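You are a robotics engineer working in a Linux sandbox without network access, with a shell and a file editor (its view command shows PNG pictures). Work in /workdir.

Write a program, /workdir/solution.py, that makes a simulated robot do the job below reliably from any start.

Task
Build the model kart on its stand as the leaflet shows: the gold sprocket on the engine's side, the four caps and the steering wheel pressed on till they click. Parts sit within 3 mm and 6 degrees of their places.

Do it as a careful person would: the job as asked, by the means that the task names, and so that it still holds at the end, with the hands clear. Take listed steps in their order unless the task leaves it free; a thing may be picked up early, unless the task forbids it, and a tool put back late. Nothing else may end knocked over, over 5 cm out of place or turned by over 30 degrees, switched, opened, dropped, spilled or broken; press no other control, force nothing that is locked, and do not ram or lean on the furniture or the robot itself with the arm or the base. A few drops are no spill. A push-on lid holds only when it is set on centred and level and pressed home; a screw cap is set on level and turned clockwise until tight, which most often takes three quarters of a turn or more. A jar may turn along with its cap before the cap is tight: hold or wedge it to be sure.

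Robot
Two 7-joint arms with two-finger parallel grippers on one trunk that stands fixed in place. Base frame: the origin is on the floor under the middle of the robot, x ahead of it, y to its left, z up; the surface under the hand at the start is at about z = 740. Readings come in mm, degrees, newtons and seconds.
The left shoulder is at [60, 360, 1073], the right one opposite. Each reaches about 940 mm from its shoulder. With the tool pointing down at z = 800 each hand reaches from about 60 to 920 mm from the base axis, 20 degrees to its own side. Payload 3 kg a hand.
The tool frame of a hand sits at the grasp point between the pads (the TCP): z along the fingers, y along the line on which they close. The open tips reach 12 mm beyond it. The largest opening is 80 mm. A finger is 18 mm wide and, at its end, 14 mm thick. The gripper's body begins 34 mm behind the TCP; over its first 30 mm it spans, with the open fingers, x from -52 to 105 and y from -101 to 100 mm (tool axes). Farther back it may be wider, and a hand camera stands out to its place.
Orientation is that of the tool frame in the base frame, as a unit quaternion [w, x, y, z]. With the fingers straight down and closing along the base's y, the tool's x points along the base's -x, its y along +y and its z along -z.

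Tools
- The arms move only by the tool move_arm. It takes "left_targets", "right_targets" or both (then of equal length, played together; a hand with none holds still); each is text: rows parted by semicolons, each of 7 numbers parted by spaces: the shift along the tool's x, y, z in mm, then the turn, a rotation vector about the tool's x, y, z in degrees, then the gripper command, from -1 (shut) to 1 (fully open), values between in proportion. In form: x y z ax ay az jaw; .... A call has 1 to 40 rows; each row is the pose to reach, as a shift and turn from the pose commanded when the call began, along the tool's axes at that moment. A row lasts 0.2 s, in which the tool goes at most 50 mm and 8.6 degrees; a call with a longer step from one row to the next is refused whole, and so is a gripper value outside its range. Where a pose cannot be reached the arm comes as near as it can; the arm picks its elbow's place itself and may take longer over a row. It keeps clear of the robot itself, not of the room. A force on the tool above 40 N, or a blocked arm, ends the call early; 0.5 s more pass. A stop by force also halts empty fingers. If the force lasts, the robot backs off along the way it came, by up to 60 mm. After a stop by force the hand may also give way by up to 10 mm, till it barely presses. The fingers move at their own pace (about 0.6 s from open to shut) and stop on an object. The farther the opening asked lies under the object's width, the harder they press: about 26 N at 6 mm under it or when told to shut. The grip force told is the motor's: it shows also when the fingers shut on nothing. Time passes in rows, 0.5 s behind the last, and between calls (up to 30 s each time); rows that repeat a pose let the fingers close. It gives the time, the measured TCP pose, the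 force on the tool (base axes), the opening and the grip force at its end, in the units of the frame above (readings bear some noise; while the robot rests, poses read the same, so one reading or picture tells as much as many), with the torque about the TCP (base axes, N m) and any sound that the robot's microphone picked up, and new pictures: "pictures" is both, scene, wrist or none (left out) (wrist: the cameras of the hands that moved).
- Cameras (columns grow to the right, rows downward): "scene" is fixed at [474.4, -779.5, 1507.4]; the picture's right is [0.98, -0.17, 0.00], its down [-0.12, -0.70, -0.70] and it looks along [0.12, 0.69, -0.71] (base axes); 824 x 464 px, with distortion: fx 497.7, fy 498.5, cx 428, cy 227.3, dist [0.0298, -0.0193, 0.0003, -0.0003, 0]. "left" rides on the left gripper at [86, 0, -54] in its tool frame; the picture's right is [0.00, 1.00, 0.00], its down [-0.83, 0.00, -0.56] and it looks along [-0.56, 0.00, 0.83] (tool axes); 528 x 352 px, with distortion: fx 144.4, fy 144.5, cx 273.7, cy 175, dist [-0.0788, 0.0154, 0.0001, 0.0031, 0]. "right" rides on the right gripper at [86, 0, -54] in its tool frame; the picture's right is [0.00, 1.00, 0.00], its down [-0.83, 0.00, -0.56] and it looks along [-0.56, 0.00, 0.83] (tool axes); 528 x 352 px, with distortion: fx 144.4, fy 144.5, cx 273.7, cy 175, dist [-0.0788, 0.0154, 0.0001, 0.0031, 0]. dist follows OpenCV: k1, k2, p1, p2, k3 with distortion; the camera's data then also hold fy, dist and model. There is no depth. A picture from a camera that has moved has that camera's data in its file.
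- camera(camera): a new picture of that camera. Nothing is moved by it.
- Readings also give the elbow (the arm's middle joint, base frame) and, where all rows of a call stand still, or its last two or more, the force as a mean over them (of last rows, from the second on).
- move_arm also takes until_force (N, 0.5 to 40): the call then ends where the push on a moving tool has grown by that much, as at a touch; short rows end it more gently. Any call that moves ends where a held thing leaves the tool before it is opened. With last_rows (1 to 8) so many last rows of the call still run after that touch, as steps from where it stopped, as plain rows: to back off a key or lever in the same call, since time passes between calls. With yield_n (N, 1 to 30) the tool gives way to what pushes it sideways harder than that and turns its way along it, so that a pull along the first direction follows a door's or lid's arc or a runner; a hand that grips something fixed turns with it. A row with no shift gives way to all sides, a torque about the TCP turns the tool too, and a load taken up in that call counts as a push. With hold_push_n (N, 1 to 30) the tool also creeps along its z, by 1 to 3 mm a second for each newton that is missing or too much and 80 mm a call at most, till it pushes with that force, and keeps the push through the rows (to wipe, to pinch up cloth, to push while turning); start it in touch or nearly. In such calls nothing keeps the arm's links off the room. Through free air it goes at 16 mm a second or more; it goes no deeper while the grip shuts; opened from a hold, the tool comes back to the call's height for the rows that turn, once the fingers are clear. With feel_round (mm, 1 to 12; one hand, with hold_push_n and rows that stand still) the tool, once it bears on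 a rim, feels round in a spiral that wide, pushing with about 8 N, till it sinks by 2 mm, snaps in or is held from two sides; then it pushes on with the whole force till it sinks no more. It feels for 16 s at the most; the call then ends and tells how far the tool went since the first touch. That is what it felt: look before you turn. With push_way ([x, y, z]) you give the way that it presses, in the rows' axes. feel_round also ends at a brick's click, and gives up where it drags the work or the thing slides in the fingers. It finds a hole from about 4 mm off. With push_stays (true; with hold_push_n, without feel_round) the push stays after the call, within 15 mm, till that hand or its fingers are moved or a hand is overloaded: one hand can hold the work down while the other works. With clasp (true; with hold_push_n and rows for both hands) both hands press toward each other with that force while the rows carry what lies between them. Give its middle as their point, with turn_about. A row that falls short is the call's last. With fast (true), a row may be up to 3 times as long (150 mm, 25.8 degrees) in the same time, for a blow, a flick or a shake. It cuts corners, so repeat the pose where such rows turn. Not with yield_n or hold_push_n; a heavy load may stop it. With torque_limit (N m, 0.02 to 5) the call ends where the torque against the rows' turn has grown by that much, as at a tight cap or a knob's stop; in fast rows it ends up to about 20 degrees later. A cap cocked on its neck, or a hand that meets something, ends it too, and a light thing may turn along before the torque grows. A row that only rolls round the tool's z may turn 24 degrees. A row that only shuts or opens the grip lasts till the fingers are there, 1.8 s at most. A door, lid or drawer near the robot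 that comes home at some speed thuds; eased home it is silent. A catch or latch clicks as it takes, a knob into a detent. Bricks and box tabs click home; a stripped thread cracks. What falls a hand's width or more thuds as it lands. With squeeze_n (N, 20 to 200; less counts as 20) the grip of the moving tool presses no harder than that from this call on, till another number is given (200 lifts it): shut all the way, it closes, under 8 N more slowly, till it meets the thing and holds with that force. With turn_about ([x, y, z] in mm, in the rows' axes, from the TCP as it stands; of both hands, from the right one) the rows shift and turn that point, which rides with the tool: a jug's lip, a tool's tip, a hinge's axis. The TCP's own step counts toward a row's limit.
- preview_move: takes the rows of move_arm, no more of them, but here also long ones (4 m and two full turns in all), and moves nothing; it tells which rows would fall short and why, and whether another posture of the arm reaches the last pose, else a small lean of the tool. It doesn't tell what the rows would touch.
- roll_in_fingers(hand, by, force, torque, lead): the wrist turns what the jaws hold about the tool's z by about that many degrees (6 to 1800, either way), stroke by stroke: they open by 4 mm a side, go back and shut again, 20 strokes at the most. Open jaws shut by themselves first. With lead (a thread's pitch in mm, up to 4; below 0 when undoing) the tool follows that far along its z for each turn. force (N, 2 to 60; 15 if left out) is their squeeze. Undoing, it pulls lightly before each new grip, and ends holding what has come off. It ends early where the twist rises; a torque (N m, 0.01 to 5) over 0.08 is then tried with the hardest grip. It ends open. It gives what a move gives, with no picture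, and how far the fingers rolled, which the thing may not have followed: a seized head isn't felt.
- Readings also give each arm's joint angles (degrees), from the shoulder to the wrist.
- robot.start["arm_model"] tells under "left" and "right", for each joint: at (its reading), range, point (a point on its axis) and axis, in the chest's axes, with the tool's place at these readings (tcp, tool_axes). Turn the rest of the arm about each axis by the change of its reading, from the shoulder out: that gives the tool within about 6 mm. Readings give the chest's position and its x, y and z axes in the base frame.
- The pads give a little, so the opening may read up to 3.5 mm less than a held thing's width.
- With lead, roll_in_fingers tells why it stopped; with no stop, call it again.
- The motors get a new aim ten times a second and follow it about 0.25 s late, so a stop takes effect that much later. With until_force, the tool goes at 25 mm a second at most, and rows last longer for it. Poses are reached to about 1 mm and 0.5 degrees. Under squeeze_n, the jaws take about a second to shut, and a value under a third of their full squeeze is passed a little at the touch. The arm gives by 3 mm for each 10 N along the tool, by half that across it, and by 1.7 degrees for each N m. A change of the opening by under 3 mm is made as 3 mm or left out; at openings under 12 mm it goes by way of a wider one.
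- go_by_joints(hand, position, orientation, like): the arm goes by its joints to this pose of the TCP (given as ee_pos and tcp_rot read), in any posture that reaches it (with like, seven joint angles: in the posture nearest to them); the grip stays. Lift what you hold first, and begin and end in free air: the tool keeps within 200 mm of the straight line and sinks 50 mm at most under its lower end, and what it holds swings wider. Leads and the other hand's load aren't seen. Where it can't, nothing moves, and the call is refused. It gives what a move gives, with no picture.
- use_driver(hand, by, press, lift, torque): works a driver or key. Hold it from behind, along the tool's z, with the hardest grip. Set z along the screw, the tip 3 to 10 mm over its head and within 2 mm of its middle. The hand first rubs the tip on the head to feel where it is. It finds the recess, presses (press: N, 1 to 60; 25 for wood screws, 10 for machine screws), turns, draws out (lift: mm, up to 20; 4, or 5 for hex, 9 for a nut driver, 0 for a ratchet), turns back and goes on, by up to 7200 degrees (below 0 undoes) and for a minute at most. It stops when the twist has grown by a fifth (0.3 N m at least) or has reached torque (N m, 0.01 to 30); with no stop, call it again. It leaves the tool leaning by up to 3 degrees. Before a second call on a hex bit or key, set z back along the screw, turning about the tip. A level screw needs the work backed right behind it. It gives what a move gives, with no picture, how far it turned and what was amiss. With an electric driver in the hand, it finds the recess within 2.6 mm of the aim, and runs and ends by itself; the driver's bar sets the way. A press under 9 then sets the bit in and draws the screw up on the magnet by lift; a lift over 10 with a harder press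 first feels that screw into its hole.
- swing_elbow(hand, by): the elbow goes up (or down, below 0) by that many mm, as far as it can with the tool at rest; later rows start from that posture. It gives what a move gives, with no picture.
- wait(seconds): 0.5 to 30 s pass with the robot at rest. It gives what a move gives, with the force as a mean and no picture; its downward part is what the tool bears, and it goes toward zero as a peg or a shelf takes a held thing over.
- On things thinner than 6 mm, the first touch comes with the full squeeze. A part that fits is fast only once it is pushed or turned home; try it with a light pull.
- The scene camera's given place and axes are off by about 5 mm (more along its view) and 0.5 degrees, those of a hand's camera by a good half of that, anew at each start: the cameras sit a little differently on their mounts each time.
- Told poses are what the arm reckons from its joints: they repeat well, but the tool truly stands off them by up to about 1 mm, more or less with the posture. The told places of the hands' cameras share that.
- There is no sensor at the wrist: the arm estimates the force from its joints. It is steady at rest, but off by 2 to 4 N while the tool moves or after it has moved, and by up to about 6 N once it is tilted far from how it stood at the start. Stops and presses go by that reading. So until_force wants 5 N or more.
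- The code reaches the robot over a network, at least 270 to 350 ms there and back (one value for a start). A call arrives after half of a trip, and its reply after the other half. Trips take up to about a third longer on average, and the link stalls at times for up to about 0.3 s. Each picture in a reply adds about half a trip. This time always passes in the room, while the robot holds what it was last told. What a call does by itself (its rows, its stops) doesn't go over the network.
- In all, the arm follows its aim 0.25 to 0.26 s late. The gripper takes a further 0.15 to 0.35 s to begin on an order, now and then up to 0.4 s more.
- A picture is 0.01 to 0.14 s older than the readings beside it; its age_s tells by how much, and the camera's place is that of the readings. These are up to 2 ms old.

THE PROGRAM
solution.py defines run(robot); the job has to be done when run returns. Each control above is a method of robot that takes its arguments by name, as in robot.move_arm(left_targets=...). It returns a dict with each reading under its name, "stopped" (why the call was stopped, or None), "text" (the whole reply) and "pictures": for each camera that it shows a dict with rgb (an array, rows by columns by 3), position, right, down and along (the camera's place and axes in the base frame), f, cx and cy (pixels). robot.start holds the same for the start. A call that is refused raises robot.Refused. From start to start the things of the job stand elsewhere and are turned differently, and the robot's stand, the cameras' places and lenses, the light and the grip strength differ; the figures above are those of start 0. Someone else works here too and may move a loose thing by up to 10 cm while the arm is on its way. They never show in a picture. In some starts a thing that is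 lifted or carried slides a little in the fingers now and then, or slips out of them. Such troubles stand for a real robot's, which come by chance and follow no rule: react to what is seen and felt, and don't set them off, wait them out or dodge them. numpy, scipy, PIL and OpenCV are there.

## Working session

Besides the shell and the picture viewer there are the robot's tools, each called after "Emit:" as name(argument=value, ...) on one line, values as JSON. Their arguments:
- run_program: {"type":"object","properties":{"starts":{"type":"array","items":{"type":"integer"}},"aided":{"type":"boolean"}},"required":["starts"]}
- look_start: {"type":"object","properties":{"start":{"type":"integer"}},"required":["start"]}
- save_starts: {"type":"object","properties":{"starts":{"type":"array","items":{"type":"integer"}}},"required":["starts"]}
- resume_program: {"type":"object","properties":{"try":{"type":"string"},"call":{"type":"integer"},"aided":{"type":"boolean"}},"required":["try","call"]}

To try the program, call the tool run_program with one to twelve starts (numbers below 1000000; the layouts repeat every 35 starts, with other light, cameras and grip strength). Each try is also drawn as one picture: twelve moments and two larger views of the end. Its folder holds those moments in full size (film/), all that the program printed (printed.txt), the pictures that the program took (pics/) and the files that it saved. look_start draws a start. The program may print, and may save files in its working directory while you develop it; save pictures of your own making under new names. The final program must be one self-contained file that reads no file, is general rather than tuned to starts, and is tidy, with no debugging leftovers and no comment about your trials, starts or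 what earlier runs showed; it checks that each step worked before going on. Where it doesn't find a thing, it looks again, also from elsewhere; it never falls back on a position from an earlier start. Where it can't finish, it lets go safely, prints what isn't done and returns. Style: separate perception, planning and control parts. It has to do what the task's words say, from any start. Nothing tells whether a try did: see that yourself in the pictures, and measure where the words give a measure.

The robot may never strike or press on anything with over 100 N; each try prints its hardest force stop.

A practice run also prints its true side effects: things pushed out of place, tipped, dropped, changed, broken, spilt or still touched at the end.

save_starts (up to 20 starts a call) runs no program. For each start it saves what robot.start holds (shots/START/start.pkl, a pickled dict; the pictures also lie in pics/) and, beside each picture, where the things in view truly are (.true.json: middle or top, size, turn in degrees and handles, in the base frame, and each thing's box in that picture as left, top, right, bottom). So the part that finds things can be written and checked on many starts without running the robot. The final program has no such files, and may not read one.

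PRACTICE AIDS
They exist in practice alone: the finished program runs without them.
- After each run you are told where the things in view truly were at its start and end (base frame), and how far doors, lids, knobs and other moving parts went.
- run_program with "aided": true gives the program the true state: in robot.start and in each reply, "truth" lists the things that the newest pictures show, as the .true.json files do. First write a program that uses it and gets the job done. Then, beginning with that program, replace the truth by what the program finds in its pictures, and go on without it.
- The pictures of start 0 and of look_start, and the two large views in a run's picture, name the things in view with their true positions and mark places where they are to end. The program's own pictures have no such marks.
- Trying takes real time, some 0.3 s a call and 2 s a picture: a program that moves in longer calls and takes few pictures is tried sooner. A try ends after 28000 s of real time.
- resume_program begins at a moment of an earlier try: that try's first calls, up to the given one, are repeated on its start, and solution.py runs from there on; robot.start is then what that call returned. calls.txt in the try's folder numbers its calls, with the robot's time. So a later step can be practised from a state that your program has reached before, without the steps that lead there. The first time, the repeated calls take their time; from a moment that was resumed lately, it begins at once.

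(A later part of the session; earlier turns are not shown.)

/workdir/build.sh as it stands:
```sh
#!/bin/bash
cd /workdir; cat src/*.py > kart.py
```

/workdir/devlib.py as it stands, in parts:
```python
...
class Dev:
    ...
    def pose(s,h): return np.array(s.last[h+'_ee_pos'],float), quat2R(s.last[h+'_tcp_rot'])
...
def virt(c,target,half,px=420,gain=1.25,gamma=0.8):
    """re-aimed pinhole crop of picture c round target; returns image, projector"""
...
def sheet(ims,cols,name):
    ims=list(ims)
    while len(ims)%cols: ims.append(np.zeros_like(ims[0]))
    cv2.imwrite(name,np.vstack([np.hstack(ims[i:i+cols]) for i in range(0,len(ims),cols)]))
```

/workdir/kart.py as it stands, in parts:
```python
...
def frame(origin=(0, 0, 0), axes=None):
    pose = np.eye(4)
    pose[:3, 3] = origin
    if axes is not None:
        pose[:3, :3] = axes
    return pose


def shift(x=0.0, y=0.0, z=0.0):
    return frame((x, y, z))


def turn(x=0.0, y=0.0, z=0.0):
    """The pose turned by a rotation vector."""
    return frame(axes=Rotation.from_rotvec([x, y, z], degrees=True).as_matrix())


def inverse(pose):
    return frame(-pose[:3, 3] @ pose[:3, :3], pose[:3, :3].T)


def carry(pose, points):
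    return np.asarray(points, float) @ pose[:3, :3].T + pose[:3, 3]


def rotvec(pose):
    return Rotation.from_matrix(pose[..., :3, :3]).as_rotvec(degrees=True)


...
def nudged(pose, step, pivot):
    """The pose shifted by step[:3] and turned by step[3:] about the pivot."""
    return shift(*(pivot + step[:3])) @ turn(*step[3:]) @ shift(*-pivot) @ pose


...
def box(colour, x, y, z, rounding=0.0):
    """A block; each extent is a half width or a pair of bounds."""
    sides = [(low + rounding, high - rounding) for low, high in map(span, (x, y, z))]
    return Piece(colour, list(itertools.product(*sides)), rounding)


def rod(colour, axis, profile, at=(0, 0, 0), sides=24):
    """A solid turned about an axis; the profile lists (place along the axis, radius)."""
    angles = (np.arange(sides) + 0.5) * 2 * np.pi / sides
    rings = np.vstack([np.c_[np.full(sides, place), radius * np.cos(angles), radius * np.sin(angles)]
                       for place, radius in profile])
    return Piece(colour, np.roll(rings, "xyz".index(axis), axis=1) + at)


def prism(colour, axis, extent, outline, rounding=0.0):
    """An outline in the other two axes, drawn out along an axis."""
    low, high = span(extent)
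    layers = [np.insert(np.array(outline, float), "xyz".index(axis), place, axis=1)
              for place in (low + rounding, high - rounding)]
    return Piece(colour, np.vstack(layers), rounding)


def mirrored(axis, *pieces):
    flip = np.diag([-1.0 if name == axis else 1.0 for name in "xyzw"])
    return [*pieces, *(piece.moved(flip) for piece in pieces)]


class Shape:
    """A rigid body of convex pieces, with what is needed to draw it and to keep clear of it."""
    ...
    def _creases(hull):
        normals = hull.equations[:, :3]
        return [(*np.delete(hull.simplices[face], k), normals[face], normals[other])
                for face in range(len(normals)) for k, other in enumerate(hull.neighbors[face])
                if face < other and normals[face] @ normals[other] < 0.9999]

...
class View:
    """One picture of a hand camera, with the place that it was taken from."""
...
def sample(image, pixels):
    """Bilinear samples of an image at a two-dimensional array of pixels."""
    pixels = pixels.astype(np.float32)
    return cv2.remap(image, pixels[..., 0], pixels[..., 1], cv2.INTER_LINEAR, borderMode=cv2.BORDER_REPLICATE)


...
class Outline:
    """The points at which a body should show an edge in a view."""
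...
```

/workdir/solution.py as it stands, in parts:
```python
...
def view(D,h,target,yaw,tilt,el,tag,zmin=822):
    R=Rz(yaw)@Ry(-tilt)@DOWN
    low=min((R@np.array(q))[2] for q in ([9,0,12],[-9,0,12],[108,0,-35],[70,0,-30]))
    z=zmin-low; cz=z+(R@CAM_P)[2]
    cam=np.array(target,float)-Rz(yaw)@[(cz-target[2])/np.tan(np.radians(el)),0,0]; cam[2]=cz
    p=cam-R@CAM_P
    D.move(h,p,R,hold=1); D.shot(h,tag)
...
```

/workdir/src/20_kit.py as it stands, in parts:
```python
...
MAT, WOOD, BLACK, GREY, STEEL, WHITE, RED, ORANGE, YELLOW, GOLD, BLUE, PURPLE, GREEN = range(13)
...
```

View /workdir/v/a.png

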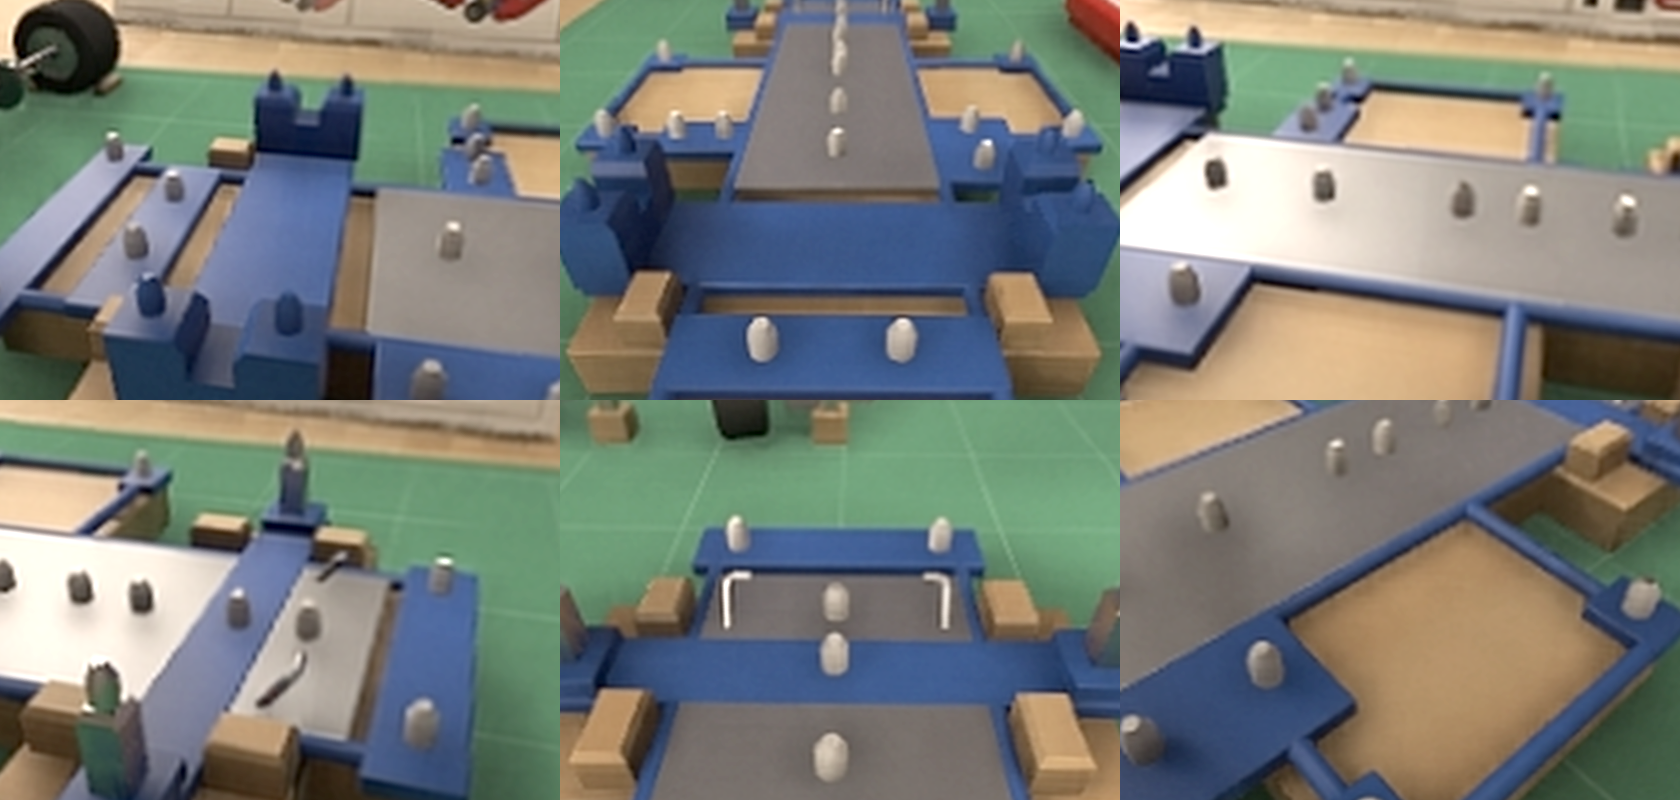

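```bash
cd /workdir && cat >> src/20_kit.py <<'E'
def peg(x, y):
    return rod(STEEL, "z", [(0, 2.3), (3.5, 2.3), (6.5, 1.2)], (x, y, 0), sides=12)


def chassis():
    """Its origin lies on the deck, midway between the axles."""
    pegs = [(-42.5, 0), (-16.5, 0), (12, 0), (26.5, 0), (48.5, 0), (61.5, 0), (80.5, 0), (94.5, 0),
            (-35, 33), (-35, 46.5), (-50, -38), (-28.5, -38)]
    paired = [(-129.5, 29), (-108, 11.6), (117.5, 23), (-35, 66.5), (27, 66.5)]
    return [box(BLUE, (-135, -122), 35, (-2.5, 0)),
            box(BLUE, (-113.5, -101.5), 26, (-2.5, 0)),
            box(BLUE, (-92, -69), 44, (-4, 0)),
            box(BLUE, (74.5, 85.5), 48, (-4, 0.1)),
            box(BLUE, (110.5, 124.5), 31, (-2.5, 0)),
            box(BLUE, (-42.5, -26), (26, 52), (-2.5, 0)),
            box(BLUE, (-55.5, -22), (-49, -26), (-2.5, 0)),
            box(GREY, (-62, 105), 25, (-1, 0)),
            *(peg(*place) for place in pegs),
            *mirrored("y", *(peg(*place) for place in paired),
                      rod(BLUE, "x", [(-130, 2), (120, 2)], (0, 27.5, -2.2), sides=12),
                      rod(BLUE, "x", [(-35, 2), (27, 2)], (0, 71, -2.2), sides=12),
                      rod(BLUE, "y", [(28, 2), (71, 2)], (-35, 0, -2.2), sides=12),
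                      rod(BLUE, "y", [(28, 2), (71, 2)], (27, 0, -2.2), sides=12),
                      box(BLUE, (-40, -30), (60.5, 72.5), (-2.5, 0)),
                      box(BLUE, (22, 32), (60.5, 72.5), (-2.5, 0)),
                      box(BLUE, (-95, -65), (38, 50), (-4, 7)),
                      prism(BLUE, "y", (38, 50), [(-95, 7), (-84, 7), (-84, 13), (-86, 15), (-95, 15)]),
                      prism(BLUE, "y", (38, 50), [(-65, 7), (-76, 7), (-76, 13), (-74, 15), (-65, 15)]),
                      rod(BLUE, "z", [(15, 2), (18, 2), (21, 0.8)], (-90, 44, 0), sides=12),
                      rod(BLUE, "z", [(15, 2), (18, 2), (21, 0.8)], (-70, 44, 0), sides=12),
                      box(BLUE, (73.5, 87.5), (41, 55), (-4, 2)),
                      box(STEEL, (77.5, 83.5), (45, 51), (2, 15)),
                      rod(STEEL, "z", [(15, 2), (20, 2), (23, 0.8)], (80.5, 48, 0), sides=12))]


def stand():
    """In the chassis's frame."""
    return [box(WOOD, (-130, 110), 24, (-24, -4.5)),
            box(WOOD, (-30, 25), 67, (-24, -4.5)),
            box(WOOD, (55, 103), 47, (-24, -4.5)),
            box(WOOD, (-106, -92), 47, (-24, -4.5)),
            *mirrored("y", box(WOOD, (61, 73), (30, 37), (-4.5, 2)),
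                      box(WOOD, (88, 100), (30, 37), (-4.5, 2)),
                      box(WOOD, (-104, -93), (30, 37), (-4.5, 2)))]


E
cat > src/40_fit.py <<'E'
def find_edges(view, outline, reach):
    """For each outline point: how far outward the picture's edge lies (pixels), and how clear it is."""
    steps = np.arange(-reach - 1, reach + 1.01, 0.5)
    strips = sample(view.smooth, outline.pixels[:, None] + steps[:, None] * outline.normals[:, None])
    slope = np.linalg.norm(strips[:, 2:] - strips[:, :-2], axis=2)
    before, here, after = slope[:, :-2], slope[:, 1:-1], slope[:, 2:]
    places = steps[2:-2] + 0.25 * (before - after) / np.minimum(before - 2 * here + after, -1e-6)
    clear = np.where((here >= before) & (here > after), here / (here + 14), 0)
    best = np.argmax(clear * np.exp(-0.5 * (np.clip(places, -99, 99) / (0.6 * reach)) ** 2), axis=1)
    rows = np.arange(len(best))
    clear = np.clip((clear[rows, best] - 0.2) / 0.5, 0, 1)
    return np.where(clear > 0, places[rows, best], 0), clear


class Evidence:
    """What one view tells about the pose of one body: outward misses (mm) and their weights."""

    def __init__(self, view, shape, pose, others, reach, most=400):
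        self.outline = outline = Outline(view, shape, pose, others, most)
        if len(outline.points) == 0:
            self.misses = self.weights = self.agreement = np.zeros(0)
            return
        offsets, clear = find_edges(view, outline, reach)
        tolerance = max(0.5, 0.4 * reach)
        self.misses = offsets / outline.scale
        trust = clear / (1 + (offsets / tolerance) ** 2) ** 2
        self.weights = trust * np.minimum(outline.length, 8) / 8 * (outline.scale / (0.6 * tolerance)) ** 2
        self.agreement = clear * np.exp(-0.5 * (offsets / 0.6) ** 2)

    def slopes(self, pivot):
        """Change of the outline with a shift of the body and a turn about the pivot."""
        outward = self.outline.outward
        return np.c_[outward, np.radians(np.cross(self.outline.points - pivot, outward))]


E
./build.sh
cat > mfit.py <<'E'
"""dev: fit numeric literals of kit functions + poses + hand-eye to pictures"""
import ast, pickle, copy, sys
import kart
from kart import *
from devlib import virt, sheet
SRC=lambda: open('/workdir/src/20_kit.py').read()
class Param:
    def __init__(s,names,entry,skip=()):
        src=SRC(); s.src=src; tree=ast.parse(src); s.lits=[]; fs=[f for f in tree.body if isinstance(f,ast.FunctionDef) and f.name in names]
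        outer=s
        class T(ast.NodeTransformer):
            def visit_keyword(t,n): return n if n.arg=='sides' else t.generic_visit(n)
            def visit_Call(t,n): return n if getattr(n.func,'id','')=='range' else t.generic_visit(n)
            def lit(t,n,v):
                if v==0: return n
                outer.lits.append((n.lineno,n.col_offset,n.end_col_offset,float(v)))
                return ast.copy_location(ast.parse('_P[%d]'%(len(outer.lits)-1),mode='eval').body,n)
            def visit_UnaryOp(t,n):
                if isinstance(n.op,ast.USub) and isinstance(n.operand,ast.Constant): return t.lit(n,-n.operand.value)
                return t.generic_visit(n)
            def visit_Constant(t,n): return t.lit(n,n.value) if isinstance(n.value,(int,float)) else n
        m=ast.Module([T().visit(f) for f in fs],[]); ast.fix_missing_locations(m)
        s.ns=dict(vars(kart)); exec(compile(m,'m','exec'),s.ns); s.entry=entry
        s.p0=np.array([l[3] for l in s.lits]); s.p=s.p0.copy(); s.sd=np.full(len(s.p),9.)
    def pieces(s,p): s.ns['_P']=list(p); return eval(s.entry,s.ns)
    def build(s):
        ps=s.pieces(s.p); s.shape=Shape(ps); off=np.cumsum([0]+[len(q.core) for q in ps]); A=[];B=[];Tt=[]
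        for k,q in enumerate(ps):
            for cr in Shape._creases(ConvexHull(q.core)):
                n=max(1,round(np.linalg.norm(q.core[cr[1]]-q.core[cr[0]])/1.0)); A+=[off[k]+cr[0]]*n; B+=[off[k]+cr[1]]*n; Tt+=list((np.arange(n)+.5)/n)
        s.A,s.B,s.T=np.array(A),np.array(B),np.array(Tt); assert len(A)==len(s.shape.edges)
        c0=np.vstack([q.core for q in ps]); r0=np.array([q.rounding for q in ps]); dc=[];dr=[]
        for i in range(len(s.p)):
            p=s.p.copy(); p[i]+=.01; q=s.pieces(p); dc.append((np.vstack([x.core for x in q])-c0)/.01); dr.append((np.array([x.rounding for x in q])-r0)/.01)
        s.dc=np.array(dc); s.dr=np.array(dr)
    def jac(s,o,pose):
        n=o.outward@pose[:3,:3]; r=o.rows; t=s.T[r][None,:,None]
        return (((1-t)*s.dc[:,s.A[r]]+t*s.dc[:,s.B[r]])*n).sum(2).T+s.dr[:,s.shape.edges[r,13].astype(int)].T
    def text(s,mark=True,digits=1):
        L=s.src.split('\n'); used=set()
        for (ln,a,b,v),p,sd in sorted(zip(s.lits,s.p,s.sd),key=lambda z:(-z[0][0],-z[0][1])):
            t=('%.*f'%(digits,p)).rstrip('0').rstrip('.') if sd<0.35 else ('%g'%v)+('?' if mark else '')
            L[ln-1]=L[ln-1][:a]+t+L[ln-1][b:]; used.add(ln-1)
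        return '\n'.join(L[i] for i in sorted(used)) if mark else '\n'.join(L)
def load(run,pred):
    out=[]
    for c in pickle.load(open('/workdir/runs/%s/shots.pkl'%run,'rb')):
        if c['cam']!='scene' and pred(c['tag']):
            v=View(c,c['cam'],c['width']); v.c=c; v.key=(run,c['cam']); v.tag=c['tag']; v.adj=np.zeros(6); out.append(v)
    return out
try: MOUNT=pickle.load(open('/workdir/mount.pkl','rb'))
except Exception: MOUNT={}
def setpose(v):
    m=MOUNT.get(v.key,np.zeros(6))+v.adj; v.pose=v.told@frame(m[:3])@turn(*m[3:])
class Inst:
    """a body seen in views; pose in world, or in the holder's frame if view.c has 'holder'"""
    def __init__(s,pose,views,others=lambda v:[],sd=(5,5,5,5,5,5),jit=(.3,.1)): s.pose=pose; s.p0=pose; s.views=views; s.others=others; s.sd=np.array(sd,float); s.jit=jit
    def world(s,v): return frame(*v.c['holder'])@s.pose if 'holder' in v.c else s.pose
def solve(P,insts,reaches,shape_sd=1.5,mount=True,most=900,verbose=True):
    keys=sorted({v.key for I in insts for v in I.views}); npar=len(P.p); views=[v for I in insts for v in I.views]
    for reach in reaches:
        P.build(); N=npar+6*len(insts)+6*len(keys)+6*len(views); H=np.zeros((N,N)); g=np.zeros(N); vi=0; ag=[]
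        def prior(i,sd,cur): i=np.arange(i,i+len(cur)); H[i,i]+=1/np.asarray(sd)**2; g[i]-=cur/np.asarray(sd)**2
        prior(0,np.full(npar,shape_sd),P.p-P.p0)
        for k,key in enumerate(keys):
            MOUNT.setdefault(key,np.zeros(6))
            prior(npar+6*len(insts)+6*k,*(((3,3,3,.4,.4,.4),MOUNT[key]) if mount else ([1e-3]*6,np.zeros(6))))
        for j,I in enumerate(insts):
            piv=carry(I.pose,P.shape.centre); prior(npar+6*j,I.sd,np.r_[piv-carry(I.p0,P.shape.centre),rotvec(I.pose@inverse(I.p0))])
            for v in I.views:
                setpose(v); W=I.world(v); e=Evidence(v,P.shape,W,I.others(v),reach,most); iv=npar+6*len(insts)+6*len(keys)+6*vi; vi+=1
                prior(iv,[I.jit[0]]*3+[I.jit[1]]*3,v.adj)
                if len(e.misses)==0: continue
                Rh=(W@inverse(I.pose))[:3,:3]; Jb=e.slopes(carry(W,P.shape.centre)); Jb=np.c_[Jb[:,:3]@Rh,Jb[:,3:]@Rh]
                Jc=-e.slopes(v.eye); Rc=v.pose[:3,:3]; Jc=np.c_[Jc[:,:3]@Rc,Jc[:,3:]@Rc]
                J=np.c_[P.jac(e.outline,W),Jb,Jc,Jc]; im=npar+6*len(insts)+6*keys.index(v.key)
                idx=np.r_[np.arange(npar),npar+6*j+np.arange(6),im+np.arange(6),iv+np.arange(6)]
                H[np.ix_(idx,idx)]+=J.T@(J*e.weights[:,None]); g[idx]+=J.T@(e.weights*e.misses); ag.append(np.average(e.agreement,weights=e.outline.length+1e-9))
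        x=np.linalg.solve(H,g)*1.3; P.p=P.p+x[:npar]; P.sd=1/np.sqrt(np.diag(H)[:npar])*2
        for j,I in enumerate(insts): I.pose=nudged(I.pose,x[npar+6*j:npar+6*j+6],carry(I.pose,P.shape.centre))
        for k,key in enumerate(keys): MOUNT[key]=MOUNT[key]+x[npar+6*len(insts)+6*k:][:6]
        for k,v in enumerate(views): v.adj=v.adj+x[npar+6*len(insts)+6*len(keys)+6*k:][:6]; setpose(v)
    P.build()
    if verbose:
        print('agree %.2f'%np.mean(ag),'jit',np.round(np.std([v.adj for v in views],0),2))
        for I in insts: print('  pose',np.round(I.pose[:3,3],1),np.round(rotvec(I.pose),1))
        if mount: print({k:np.round(MOUNT[k],2).tolist() for k in keys})
def savemount(): pickle.dump(MOUNT,open('/workdir/mount.pkl','wb'))
def cdict(v):
    R=v.pose[:3,:3]; return dict(rgb=v.rgb,position=v.eye,right=R[:,0],down=R[:,1],along=R[:,2],f=v.focal[0],fy=v.focal[1],cx=v.middle[0],cy=v.middle[1],dist=v.dist)
def overlay(v,bodies,target,half,px=330,others=(),gamma=0.7,gain=1.3):
    im,pr=virt(cdict(v),target,half,px,gain,gamma)
    for i,(sh,W) in enumerate(bodies):
        o=Outline(v,sh,W,[b for j,b in enumerate(bodies) if j!=i]+list(others),6000)
        if len(o.points):
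            for u in pr(o.points):
                x,y=int(round(u[0])),int(round(u[1]))
                if 0<=x<px-1 and 0<=y<px-1: im[y:y+2,x:x+2]=(0,255,255) if i%2==0 else (255,0,255)
    return im
E
cat > fit_ch.py <<'E'
from mfit import *
import time
t=time.time()
A=load('006_start27',lambda t:t.startswith('ch_')); B=load('008_start23',lambda t:t=='ch_low')
P=Param(['chassis','peg'],'chassis()+stand()') if len(sys.argv)<2 else Param(['chassis','peg','stand'],'chassis()+stand()')
I=[Inst(shift(443.7,-15.5,775)@turn(z=-90),A),Inst(shift(543.7,84.5,775)@turn(z=-90),B)]
try: I[0].pose,I[1].pose=pickle.load(open('ch.pkl','rb'))
except: solve(P,I,[6,6,5,4,4,3,3],shape_sd=1e-3)
solve(P,I,[3,3,3,2,2,2,1.5,1.5,1.5,1.5],shape_sd=1.5)
print(P.text()); savemount(); pickle.dump([i.pose for i in I],open('ch.pkl','wb')); open('fitted.txt','w').write(P.text(False))
ims=[]
for i,x,h in ((1,(-80,0,0),62),(3,(-80,0,0),62),(5,(0,0,0),62),(9,(90,0,0),55),(11,(90,0,0),55),(6,(0,-43,0),50)):
    ims.append(overlay(B[i],[(P.shape,I[1].pose)],carry(I[1].pose,x),h,560)[90:490])
sheet(ims,3,'v/a.png'); print(time.time()-t)
E
python fit_ch.py 1
```

```text
agree 0.25 jit [0.32 0.29 0.36 0.08 0.08 0.08]
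  pose [444.2 -15.8 773.3] [ -0.    0.4 -90. ]
  pose [543.7  83.9 775. ] [ -0.7   0.5 -90.1]
{('006_start27', 'left'): [1.08, -0.92, 0.18, -0.82, -0.09, -0.17], ('008_start23', 'left'): [0.33, 0.02, -0.97, -0.52, -0.28, -0.09]}
agree 0.38 jit [0.46 0.34 0.39 0.09 0.11 0.07]
  pose [444.3 -15.9 773. ] [  0.2   0.2 -90. ]
  pose [543.9  84.  773.9] [ -0.8   0.2 -90.3]
{('006_start27', 'left'): [0.78, 1.06, -0.74, -0.24, 0.17, -0.02], ('008_start23', 'left'): [0.63, -0.19, -1.3, -0.67, -0.33, -0.12]}
    return rod(STEEL, "z", [(0, 2.3), (4, 2.3), (7.1, 0.9)], (x, y, 0), sides=12)
    pegs = [(-44.4, 0), (-15.6, 0), (12?, 0), (26.6, 0), (48.4, 0), (61.8, 0), (80.2, 0), (94.2, 0),
            (-35, 32.7), (-35.2, 45.9), (-50.6, -38.1), (-27.5, -38.2)]
    paired = [(-130.2, 28.6), (-107.3, 11.4), (117.8, 22.9), (-34.4, 66.7), (27, 67)]
    return [box(BLUE, (-136.1, -123), 37.5, (-2.7, 0)),
            box(BLUE, (-114.6, -100.2), 27.9, (-0.3, 0)),
            box(BLUE, (-92.8, -67.3), 44?, (-1.7, 0)),
            box(BLUE, (73.6, 85.3), 48?, (-2.1, 0.3)),
            box(BLUE, (110.7, 125.1), 32.3, (-1.6, 0)),
            box(BLUE, (-43.1, -26.5), (25.5, 51.2), (-2.1, 0)),
            box(BLUE, (-57.7, -20.3), (-50.1, -25.5), (-1.2, 0)),
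            box(GREY, (-62.2, 107), 25.4, (-2, 0)),
                      rod(BLUE, "x", [(-130?, 1.6), (120?, 1.6)], (0, 27, -1.4), sides=12),
                      rod(BLUE, "x", [(-35?, 1.9), (27?, 1.8)], (0, 71.9, -1), sides=12),
                      rod(BLUE, "y", [(28?, 3), (71?, 1)], (-34.2, 0, -1.4), sides=12),
                      rod(BLUE, "y", [(28?, 1.9), (71?, 1.9)], (26.9, 0, -1.2), sides=12),
                      box(BLUE, (-39.7, -28.7), (60.8, 73.7), (-1, 0)),
                      box(BLUE, (21.9, 32.5), (60.3, 74), (-1.2, 0)),
                      box(BLUE, (-94.2, -66), (37.8, 49.8), (-4?, 7?)),
                      prism(BLUE, "y", (38.1, 49.6), [(-94, 7?), (-84?, 7?), (-84?, 13?), (-86?, 15?), (-94.2, 16)]),
                      prism(BLUE, "y", (38.1, 49.6), [(-65.7, 7?), (-76?, 7?), (-76?, 13?), (-74.2, 16.1), (-65.6, 16.1)]),
                      rod(BLUE, "z", [(15?, 2?), (18?, 2?), (21?, 0.8?)], (-90?, 44?, 0), sides=12),
                      rod(BLUE, "z", [(15?, 2?), (18?, 2?), (21?, 0.8?)], (-70?, 44?, 0), sides=12),
                      box(BLUE, (73.7, 87.3), (40.4, 54.1), (-2.5, 1.6)),
                      box(STEEL, (77.7, 83.4), (45.1, 51.3), (2, 14.7)),
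                      rod(STEEL, "z", [(15?, 2.9), (20?, 1.7), (23?, 0.8?)], (80.6, 47.9, 0), sides=12))]
    return [box(WOOD, (-130?, 110.9), 25.8, (-24?, -4.9)),
            box(WOOD, (-29.5, 25.1), 68.5, (-20.4, -3.1)),
            box(WOOD, (55.1, 101.4), 47.4, (-24?, -3.9)),
            box(WOOD, (-105.3, -92?), 47.2, (-24?, -4.3)),
            *mirrored("y", box(WOOD, (59.6, 71), (29.2, 37.5), (-4.5?, 3.2)),
                      box(WOOD, (88.3, 98.9), (29.2, 37.6), (-4.5?, 3.1)),
                      box(WOOD, (-104.5, -94.3), (29.1, 37.1), (-4.5?, 3.6)))]
20.944267749786377
```

View /workdir/v/a.png

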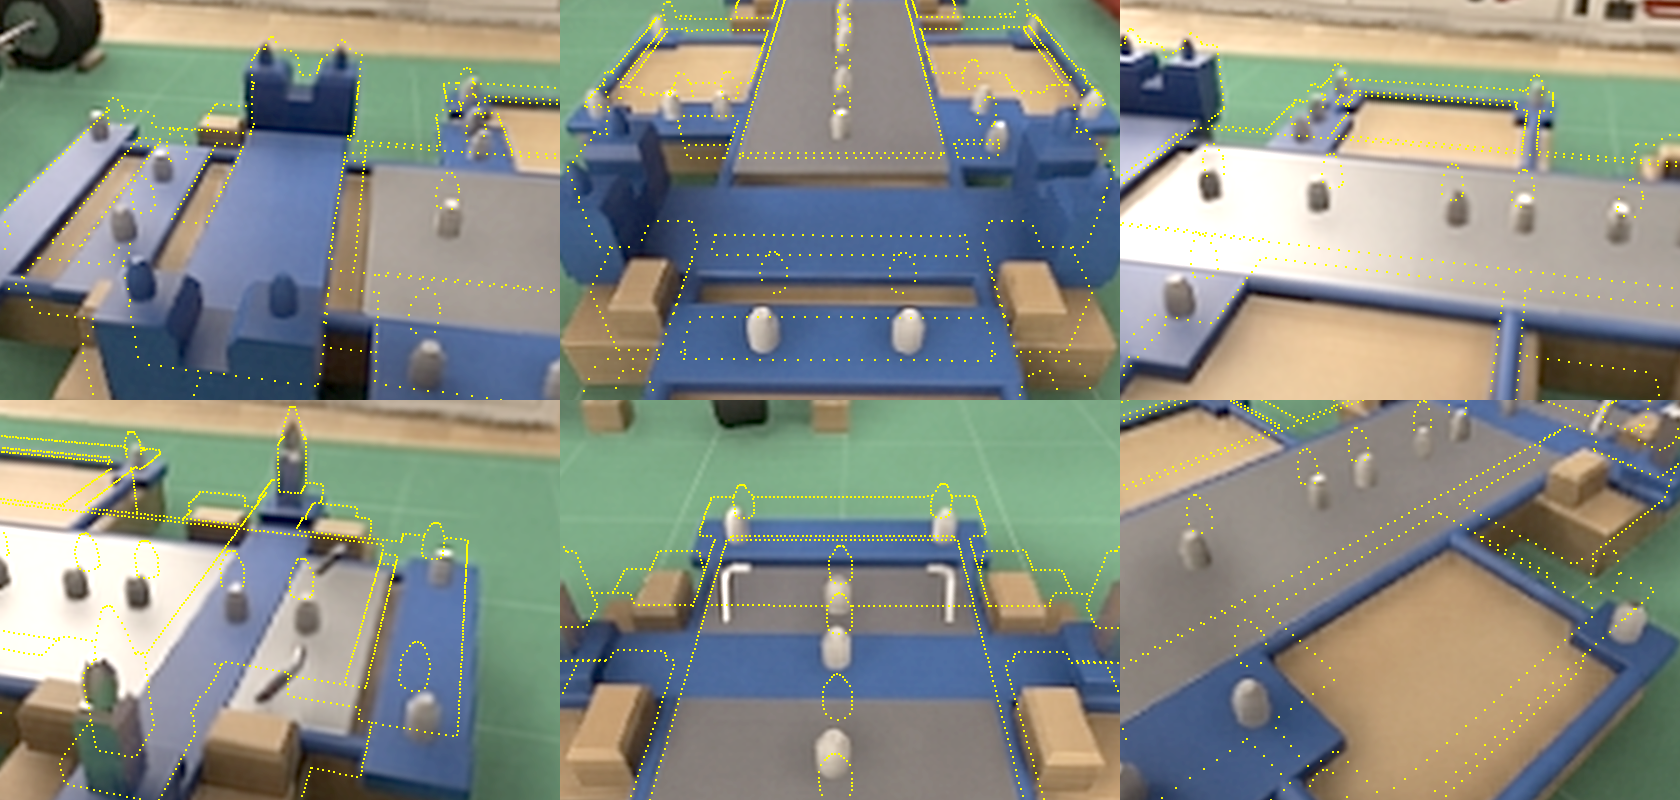

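```bash
cd /workdir && rm ch.pkl mount.pkl && sed -i 's/,775)/,768.5)/g' fit_ch.py && python fit_ch.py 1
```

```text
agree 0.31 jit [0.26 0.33 0.29 0.08 0.11 0.07]
  pose [444.2 -15.9 767.8] [  0.2   0.2 -89.9]
  pose [543.5  84.1 767.8] [  0.3   0.1 -89.9]
{('006_start27', 'left'): [0.47, -0.61, 1.75, 0.21, 0.22, -0.02], ('008_start23', 'left'): [-1.55, -0.24, 1.72, -0.28, 0.5, 0.22]}
agree 0.50 jit [0.24 0.23 0.36 0.05 0.07 0.05]
  pose [444.3 -15.3 767.4] [  0.   0. -90.]
  pose [543.6  82.6 767.5] [ -0.1   0.4 -90. ]
{('006_start27', 'left'): [0.78, -0.5, -0.72, 0.11, 0.29, 0.05], ('008_start23', 'left'): [-1.7, 0.86, 2.23, -0.2, 0.24, 0.21]}
    return rod(STEEL, "z", [(0, 2.4), (4.2, 2.5), (7.2, 1.2)], (x, y, 0), sides=12)
    pegs = [(-43.1, 0), (-17.3, 0), (13.6, 0), (27.6, 0), (46.5, 0), (60.5, 0), (81.3, 0), (95.4, 0),
            (-33.3, 33.9), (-33.3, 47.8), (-49.3, -39.8), (-29.4, -39.8)]
    paired = [(-130.2, 29.3), (-109.1, 12), (119.3, 23.9), (-34.9, 67.1), (26.7, 66.8)]
    return [box(BLUE, (-139.4, -123.3), 35?, (-1.5, 0)),
            box(BLUE, (-116.7, -101.6), 29.4, (-0.4, 0)),
            box(BLUE, (-93.7, -66.5), 44?, (-0.4, 0)),
            box(BLUE, (72.6, 88.3), 48?, (-0.1, -0.2)),
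            box(BLUE, (111.4, 126.9), 33.6, (-0.2, 0)),
            box(BLUE, (-41.9, -24.6), (26.7, 53.5), (-0.3, 0)),
            box(BLUE, (-57, -21.7), (-52.5, -26.7), (-0.3, 0)),
            box(GREY, (-63.9, 108), 26.5, (-0.8, 0)),
                      rod(BLUE, "x", [(-130?, 1.7), (120?, 1.6)], (0, 28.2, -1.6), sides=12),
                      rod(BLUE, "x", [(-35?, 1.4), (27?, 1.3)], (0, 72.4, -0.3), sides=12),
                      rod(BLUE, "y", [(28?, 1.9), (71?, 1.3)], (-35.1, 0, -2.6), sides=12),
                      rod(BLUE, "y", [(28?, 2), (71?, 2)], (27.5, 0, -2), sides=12),
                      box(BLUE, (-40, -30.5), (62.4, 73.6), (-2.6, 0)),
                      box(BLUE, (21.8, 32.9), (61.3, 73.4), (-0.6, 0)),
                      box(BLUE, (-95, -65.4), (39.7, 51.9), (-2.7, 7?)),
                      prism(BLUE, "y", (39.8, 51.8), [(-94.9, 7?), (-84?, 7?), (-83.3, 13?), (-86?, 17.1), (-95, 17.1)]),
                      prism(BLUE, "y", (39.9, 51.8), [(-65.1, 7?), (-76?, 7?), (-76?, 13?), (-74.8, 17.1), (-65.1, 17.1)]),
                      rod(BLUE, "z", [(15?, 2?), (18?, 2.4), (22.3, 1.2)], (-89.8, 45.7, 0), sides=12),
                      rod(BLUE, "z", [(15?, 2?), (18?, 2?), (22, 2.7)], (-69.6, 44.2, 0), sides=12),
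                      box(BLUE, (73.4, 87.7), (41, 54.8), (-4.3, 3.6)),
                      box(STEEL, (77.4, 83.4), (44.8, 50.9), (4.2, 16.1)),
                      rod(STEEL, "z", [(15?, 2?), (20?, 2.2), (23.7, 1.2)], (80.4, 48.3, 0), sides=12))]
    return [box(WOOD, (-126, 108), 24.8, (-24?, -0)),
            box(WOOD, (-30.4, 25.7), 67.4, (-22.2, -3)),
            box(WOOD, (56.7, 102), 49.6, (-18.7, -4.1)),
            box(WOOD, (-106.8, -92?), 49.3, (-24?, -4)),
            *mirrored("y", box(WOOD, (58.9, 71.7), (30.4, 38.8), (-4.5?, 4.5)),
                      box(WOOD, (88.9, 101.1), (30.5, 38.7), (-4.5?, 4.3)),
                      box(WOOD, (-105.8, -94.1), (30.4, 38.3), (-4.5?, 4.6)))]
20.100679636001587
```

View /workdir/v/a.png

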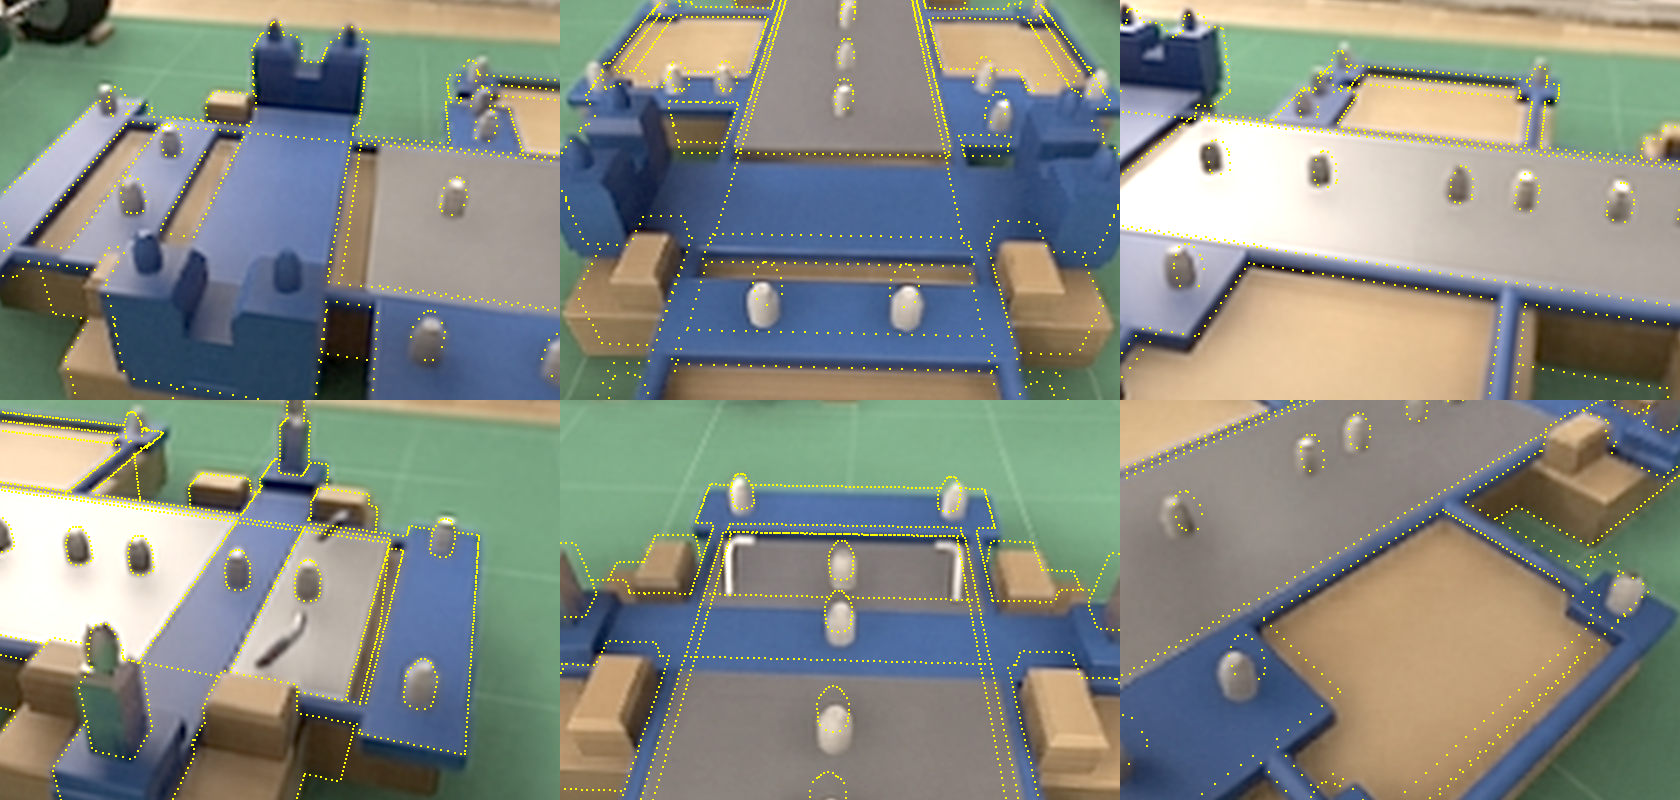

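```bash
cd /workdir && cat > t.py <<'E'
from mfit import *
import json
rows=[]
for s in range(35):
    d=pickle.load(open(f'shots/{s}/start.pkl','rb')); r=[s]
    for cam in ('left','right'):
        im=cv2.GaussianBlur(d['pictures'][cam]['rgb'],(0,0),1)[:230].reshape(-1,3).astype(float)
        g=(im[:,1]>im[:,0]*1.15)&(im[:,1]>im[:,2]*1.05)&(im[:,1]>50); w=(im[:,0]>im[:,1]*1.04)&(im[:,1]>im[:,2]*1.1)&(im[:,0]>130)
        r+=[np.median(im[g],0).astype(int).tolist() if g.sum()>200 else None,np.median(im[w],0).astype(int).tolist() if w.sum()>200 else None]
    if s%3==0: print(*r)
E
python t.py; python - <<'E'
import pickle
d=pickle.load(open('/workdir/runs/006_start27/shots.pkl','rb'))
seen={}
for c in d:
    for t in c['truth'] or []: seen[(t['name'],tuple(t['centre']))]=t
for t in seen.values(): print({k:v for k,v in t.items() if k not in('box','boxes')})
E
```

```text
0 [63, 98, 71] [154, 126, 90] [60, 96, 72] [143, 121, 88]
3 [66, 97, 71] [148, 118, 87] [70, 101, 72] [154, 114, 78]
6 [61, 95, 69] [148, 120, 84] [68, 109, 81] [149, 125, 91]
9 [62, 96, 76] [162, 132, 100] [71, 113, 89] [153, 125, 95]
12 [69, 107, 81] [157, 129, 95] [67, 114, 91] [148, 132, 102]
15 [89, 139, 106] [160, 130, 99] [82, 126, 94] [160, 127, 95]
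18 [99, 142, 103] [161, 120, 92] [87, 125, 90] [172, 129, 89]
21 [80, 125, 88] [172, 140, 96] [70, 113, 82] [147, 125, 89]
24 [78, 122, 92] [169, 140, 103] [70, 107, 78] [152, 120, 86]
27 [58, 95, 74] [160, 135, 101] [69, 111, 84] [151, 124, 90]
30 [89, 147, 118] [181, 159, 121] [95, 152, 120] [178, 148, 111]
33 [84, 134, 105] [163, 136, 104] [88, 142, 110] [159, 135, 106]
{'name': 'kart rear axle', 'centre': [694.0, 124.0, 760.0], 'size': [40.0, 188.0, 40.0], 'yaw': -3.0, 'tilt': 115, 'foot_top_z': [733.0, 786.0]}
{'name': 'kart front wheel', 'centre': [569.0, -230.0, 768.0], 'size': [36.0, 41.0, 36.0], 'yaw': 36.0, 'tilt': 0, 'foot_top_z': [750.0, 786.0]}
{'name': 'side pod', 'centre': [306.0, 68.0, 761.0], 'size': [102.0, 27.0, 23.0], 'yaw': -90.0, 'tilt': 0, 'foot_top_z': [750.0, 773.0]}
{'name': 'kart front wheel', 'centre': [500.0, -181.0, 768.0], 'size': [36.0, 41.0, 36.0], 'yaw': -9.0, 'tilt': 0, 'foot_top_z': [750.0, 786.0]}
{'name': 'side pod', 'centre': [305.0, -108.0, 761.0], 'size': [102.0, 27.0, 23.0], 'yaw': -90.0, 'tilt': 0, 'foot_top_z': [750.0, 773.0]}
{'name': 'kart seat', 'centre': [561.0, 277.0, 779.0], 'size': [64.0, 45.0, 58.0], 'yaw': -90.0, 'tilt': 0, 'foot_top_z': [750.0, 808.0]}
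{'name': 'kart engine', 'centre': [501.0, 305.0, 772.0], 'size': [44.0, 24.0, 45.0], 'yaw': -119.0, 'tilt': 0, 'foot_top_z': [750.0, 795.0]}
{'name': 'kart radiator', 'centre': [469.0, 412.0, 765.0], 'size': [16.0, 26.0, 50.0], 'yaw': 106.0, 'tilt': 0, 'foot_top_z': [740.0, 790.0]}
{'name': 'kart silencer', 'centre': [287.0, 337.0, 766.0], 'size': [18.0, 72.0, 33.0], 'yaw': -84.0, 'tilt': 0, 'foot_top_z': [750.0, 783.0]}
{'name': 'steering column', 'centre': [456.0, -284.0, 776.0], 'size': [28.0, 18.0, 53.0], 'yaw': -155.0, 'tilt': 0, 'foot_top_z': [750.0, 803.0]}
{'name': 'kart fuel tank', 'centre': [511.0, -264.0, 766.0], 'size': [26.0, 24.0, 32.0], 'yaw': 144.0, 'tilt': 0, 'foot_top_z': [750.0, 782.0]}
{'name': 'number panel', 'centre': [400.0, -301.0, 777.0], 'size': [35.0, 28.0, 54.0], 'yaw': -3.0, 'tilt': 0, 'foot_top_z': [750.0, 804.0]}
{'name': 'nose cone', 'centre': [431.0, -475.0, 756.0], 'size': [33.0, 132.0, 23.0], 'yaw': 8.0, 'tilt': 8, 'foot_top_z': [735.0, 778.0]}
{'name': 'kart rear bumper', 'centre': [495.0, 365.0, 764.0], 'size': [18.0, 184.0, 28.0], 'yaw': -90.0, 'tilt': 0, 'foot_top_z': [750.0, 778.0]}
{'name': 'axle cap', 'centre': [421.0, 424.0, 747.0], 'size': [30.0, 12.0, 13.0], 'yaw': -138.0, 'tilt': 0, 'foot_top_z': [740.0, 753.0]}
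{'name': 'kingpin cap', 'centre': [572.0, -160.0, 756.0], 'size': [15.0, 15.0, 12.0], 'yaw': -22.0, 'tilt': 0, 'foot_top_z': [750.0, 762.0]}
```

```bash
cd /workdir && cat > t.py <<'E'
from mfit import *
A=load('007_start23',lambda t:t.endswith('_pre') or t.endswith('_held')); print([(v.tag,v.opening) for v in A])
B=load('006_start27',lambda t:t=='ch_mid'); print(B[0].opening)
ims=[cv2.resize(np.clip(255*(v.rgb[110:330,114:434,::-1]/255.)**0.6,0,255).astype(np.uint8),None,fx=1.75,fy=1.75,interpolation=cv2.INTER_CUBIC) for v in (B[2],A[0],A[1],A[3],A[5],A[9])]
sheet(ims,3,'v/a.png')
E
python t.py
```

```text
[('seat_pre', 69.9), ('seat_held', 0.0), ('engine_pre', 12.2), ('engine_held', 0.0), ('silencer_pre', 12.2), ('silencer_held', 0.0), ('bumper_pre', 12.2), ('bumper_held', 0.0), ('axle_pre', 13.9), ('axle_held', 0.0), ('pod_pre', 49.9), ('pod_held', 26.4), ('cap_pre', 30.2), ('cap_held', 10.7), ('wheel_pre', 60.0), ('wheel_held', 34.5), ('tank_pre', 44.4), ('tank_held', 23.2), ('column_pre', 35.4), ('column_held', 11.3), ('panel_pre', 50.2), ('panel_held', 27.5), ('kcap_pre', 35.4), ('kcap_held', 14.2), ('steer_pre', 66.1), ('steer_held', 42.3)]
80.0
```

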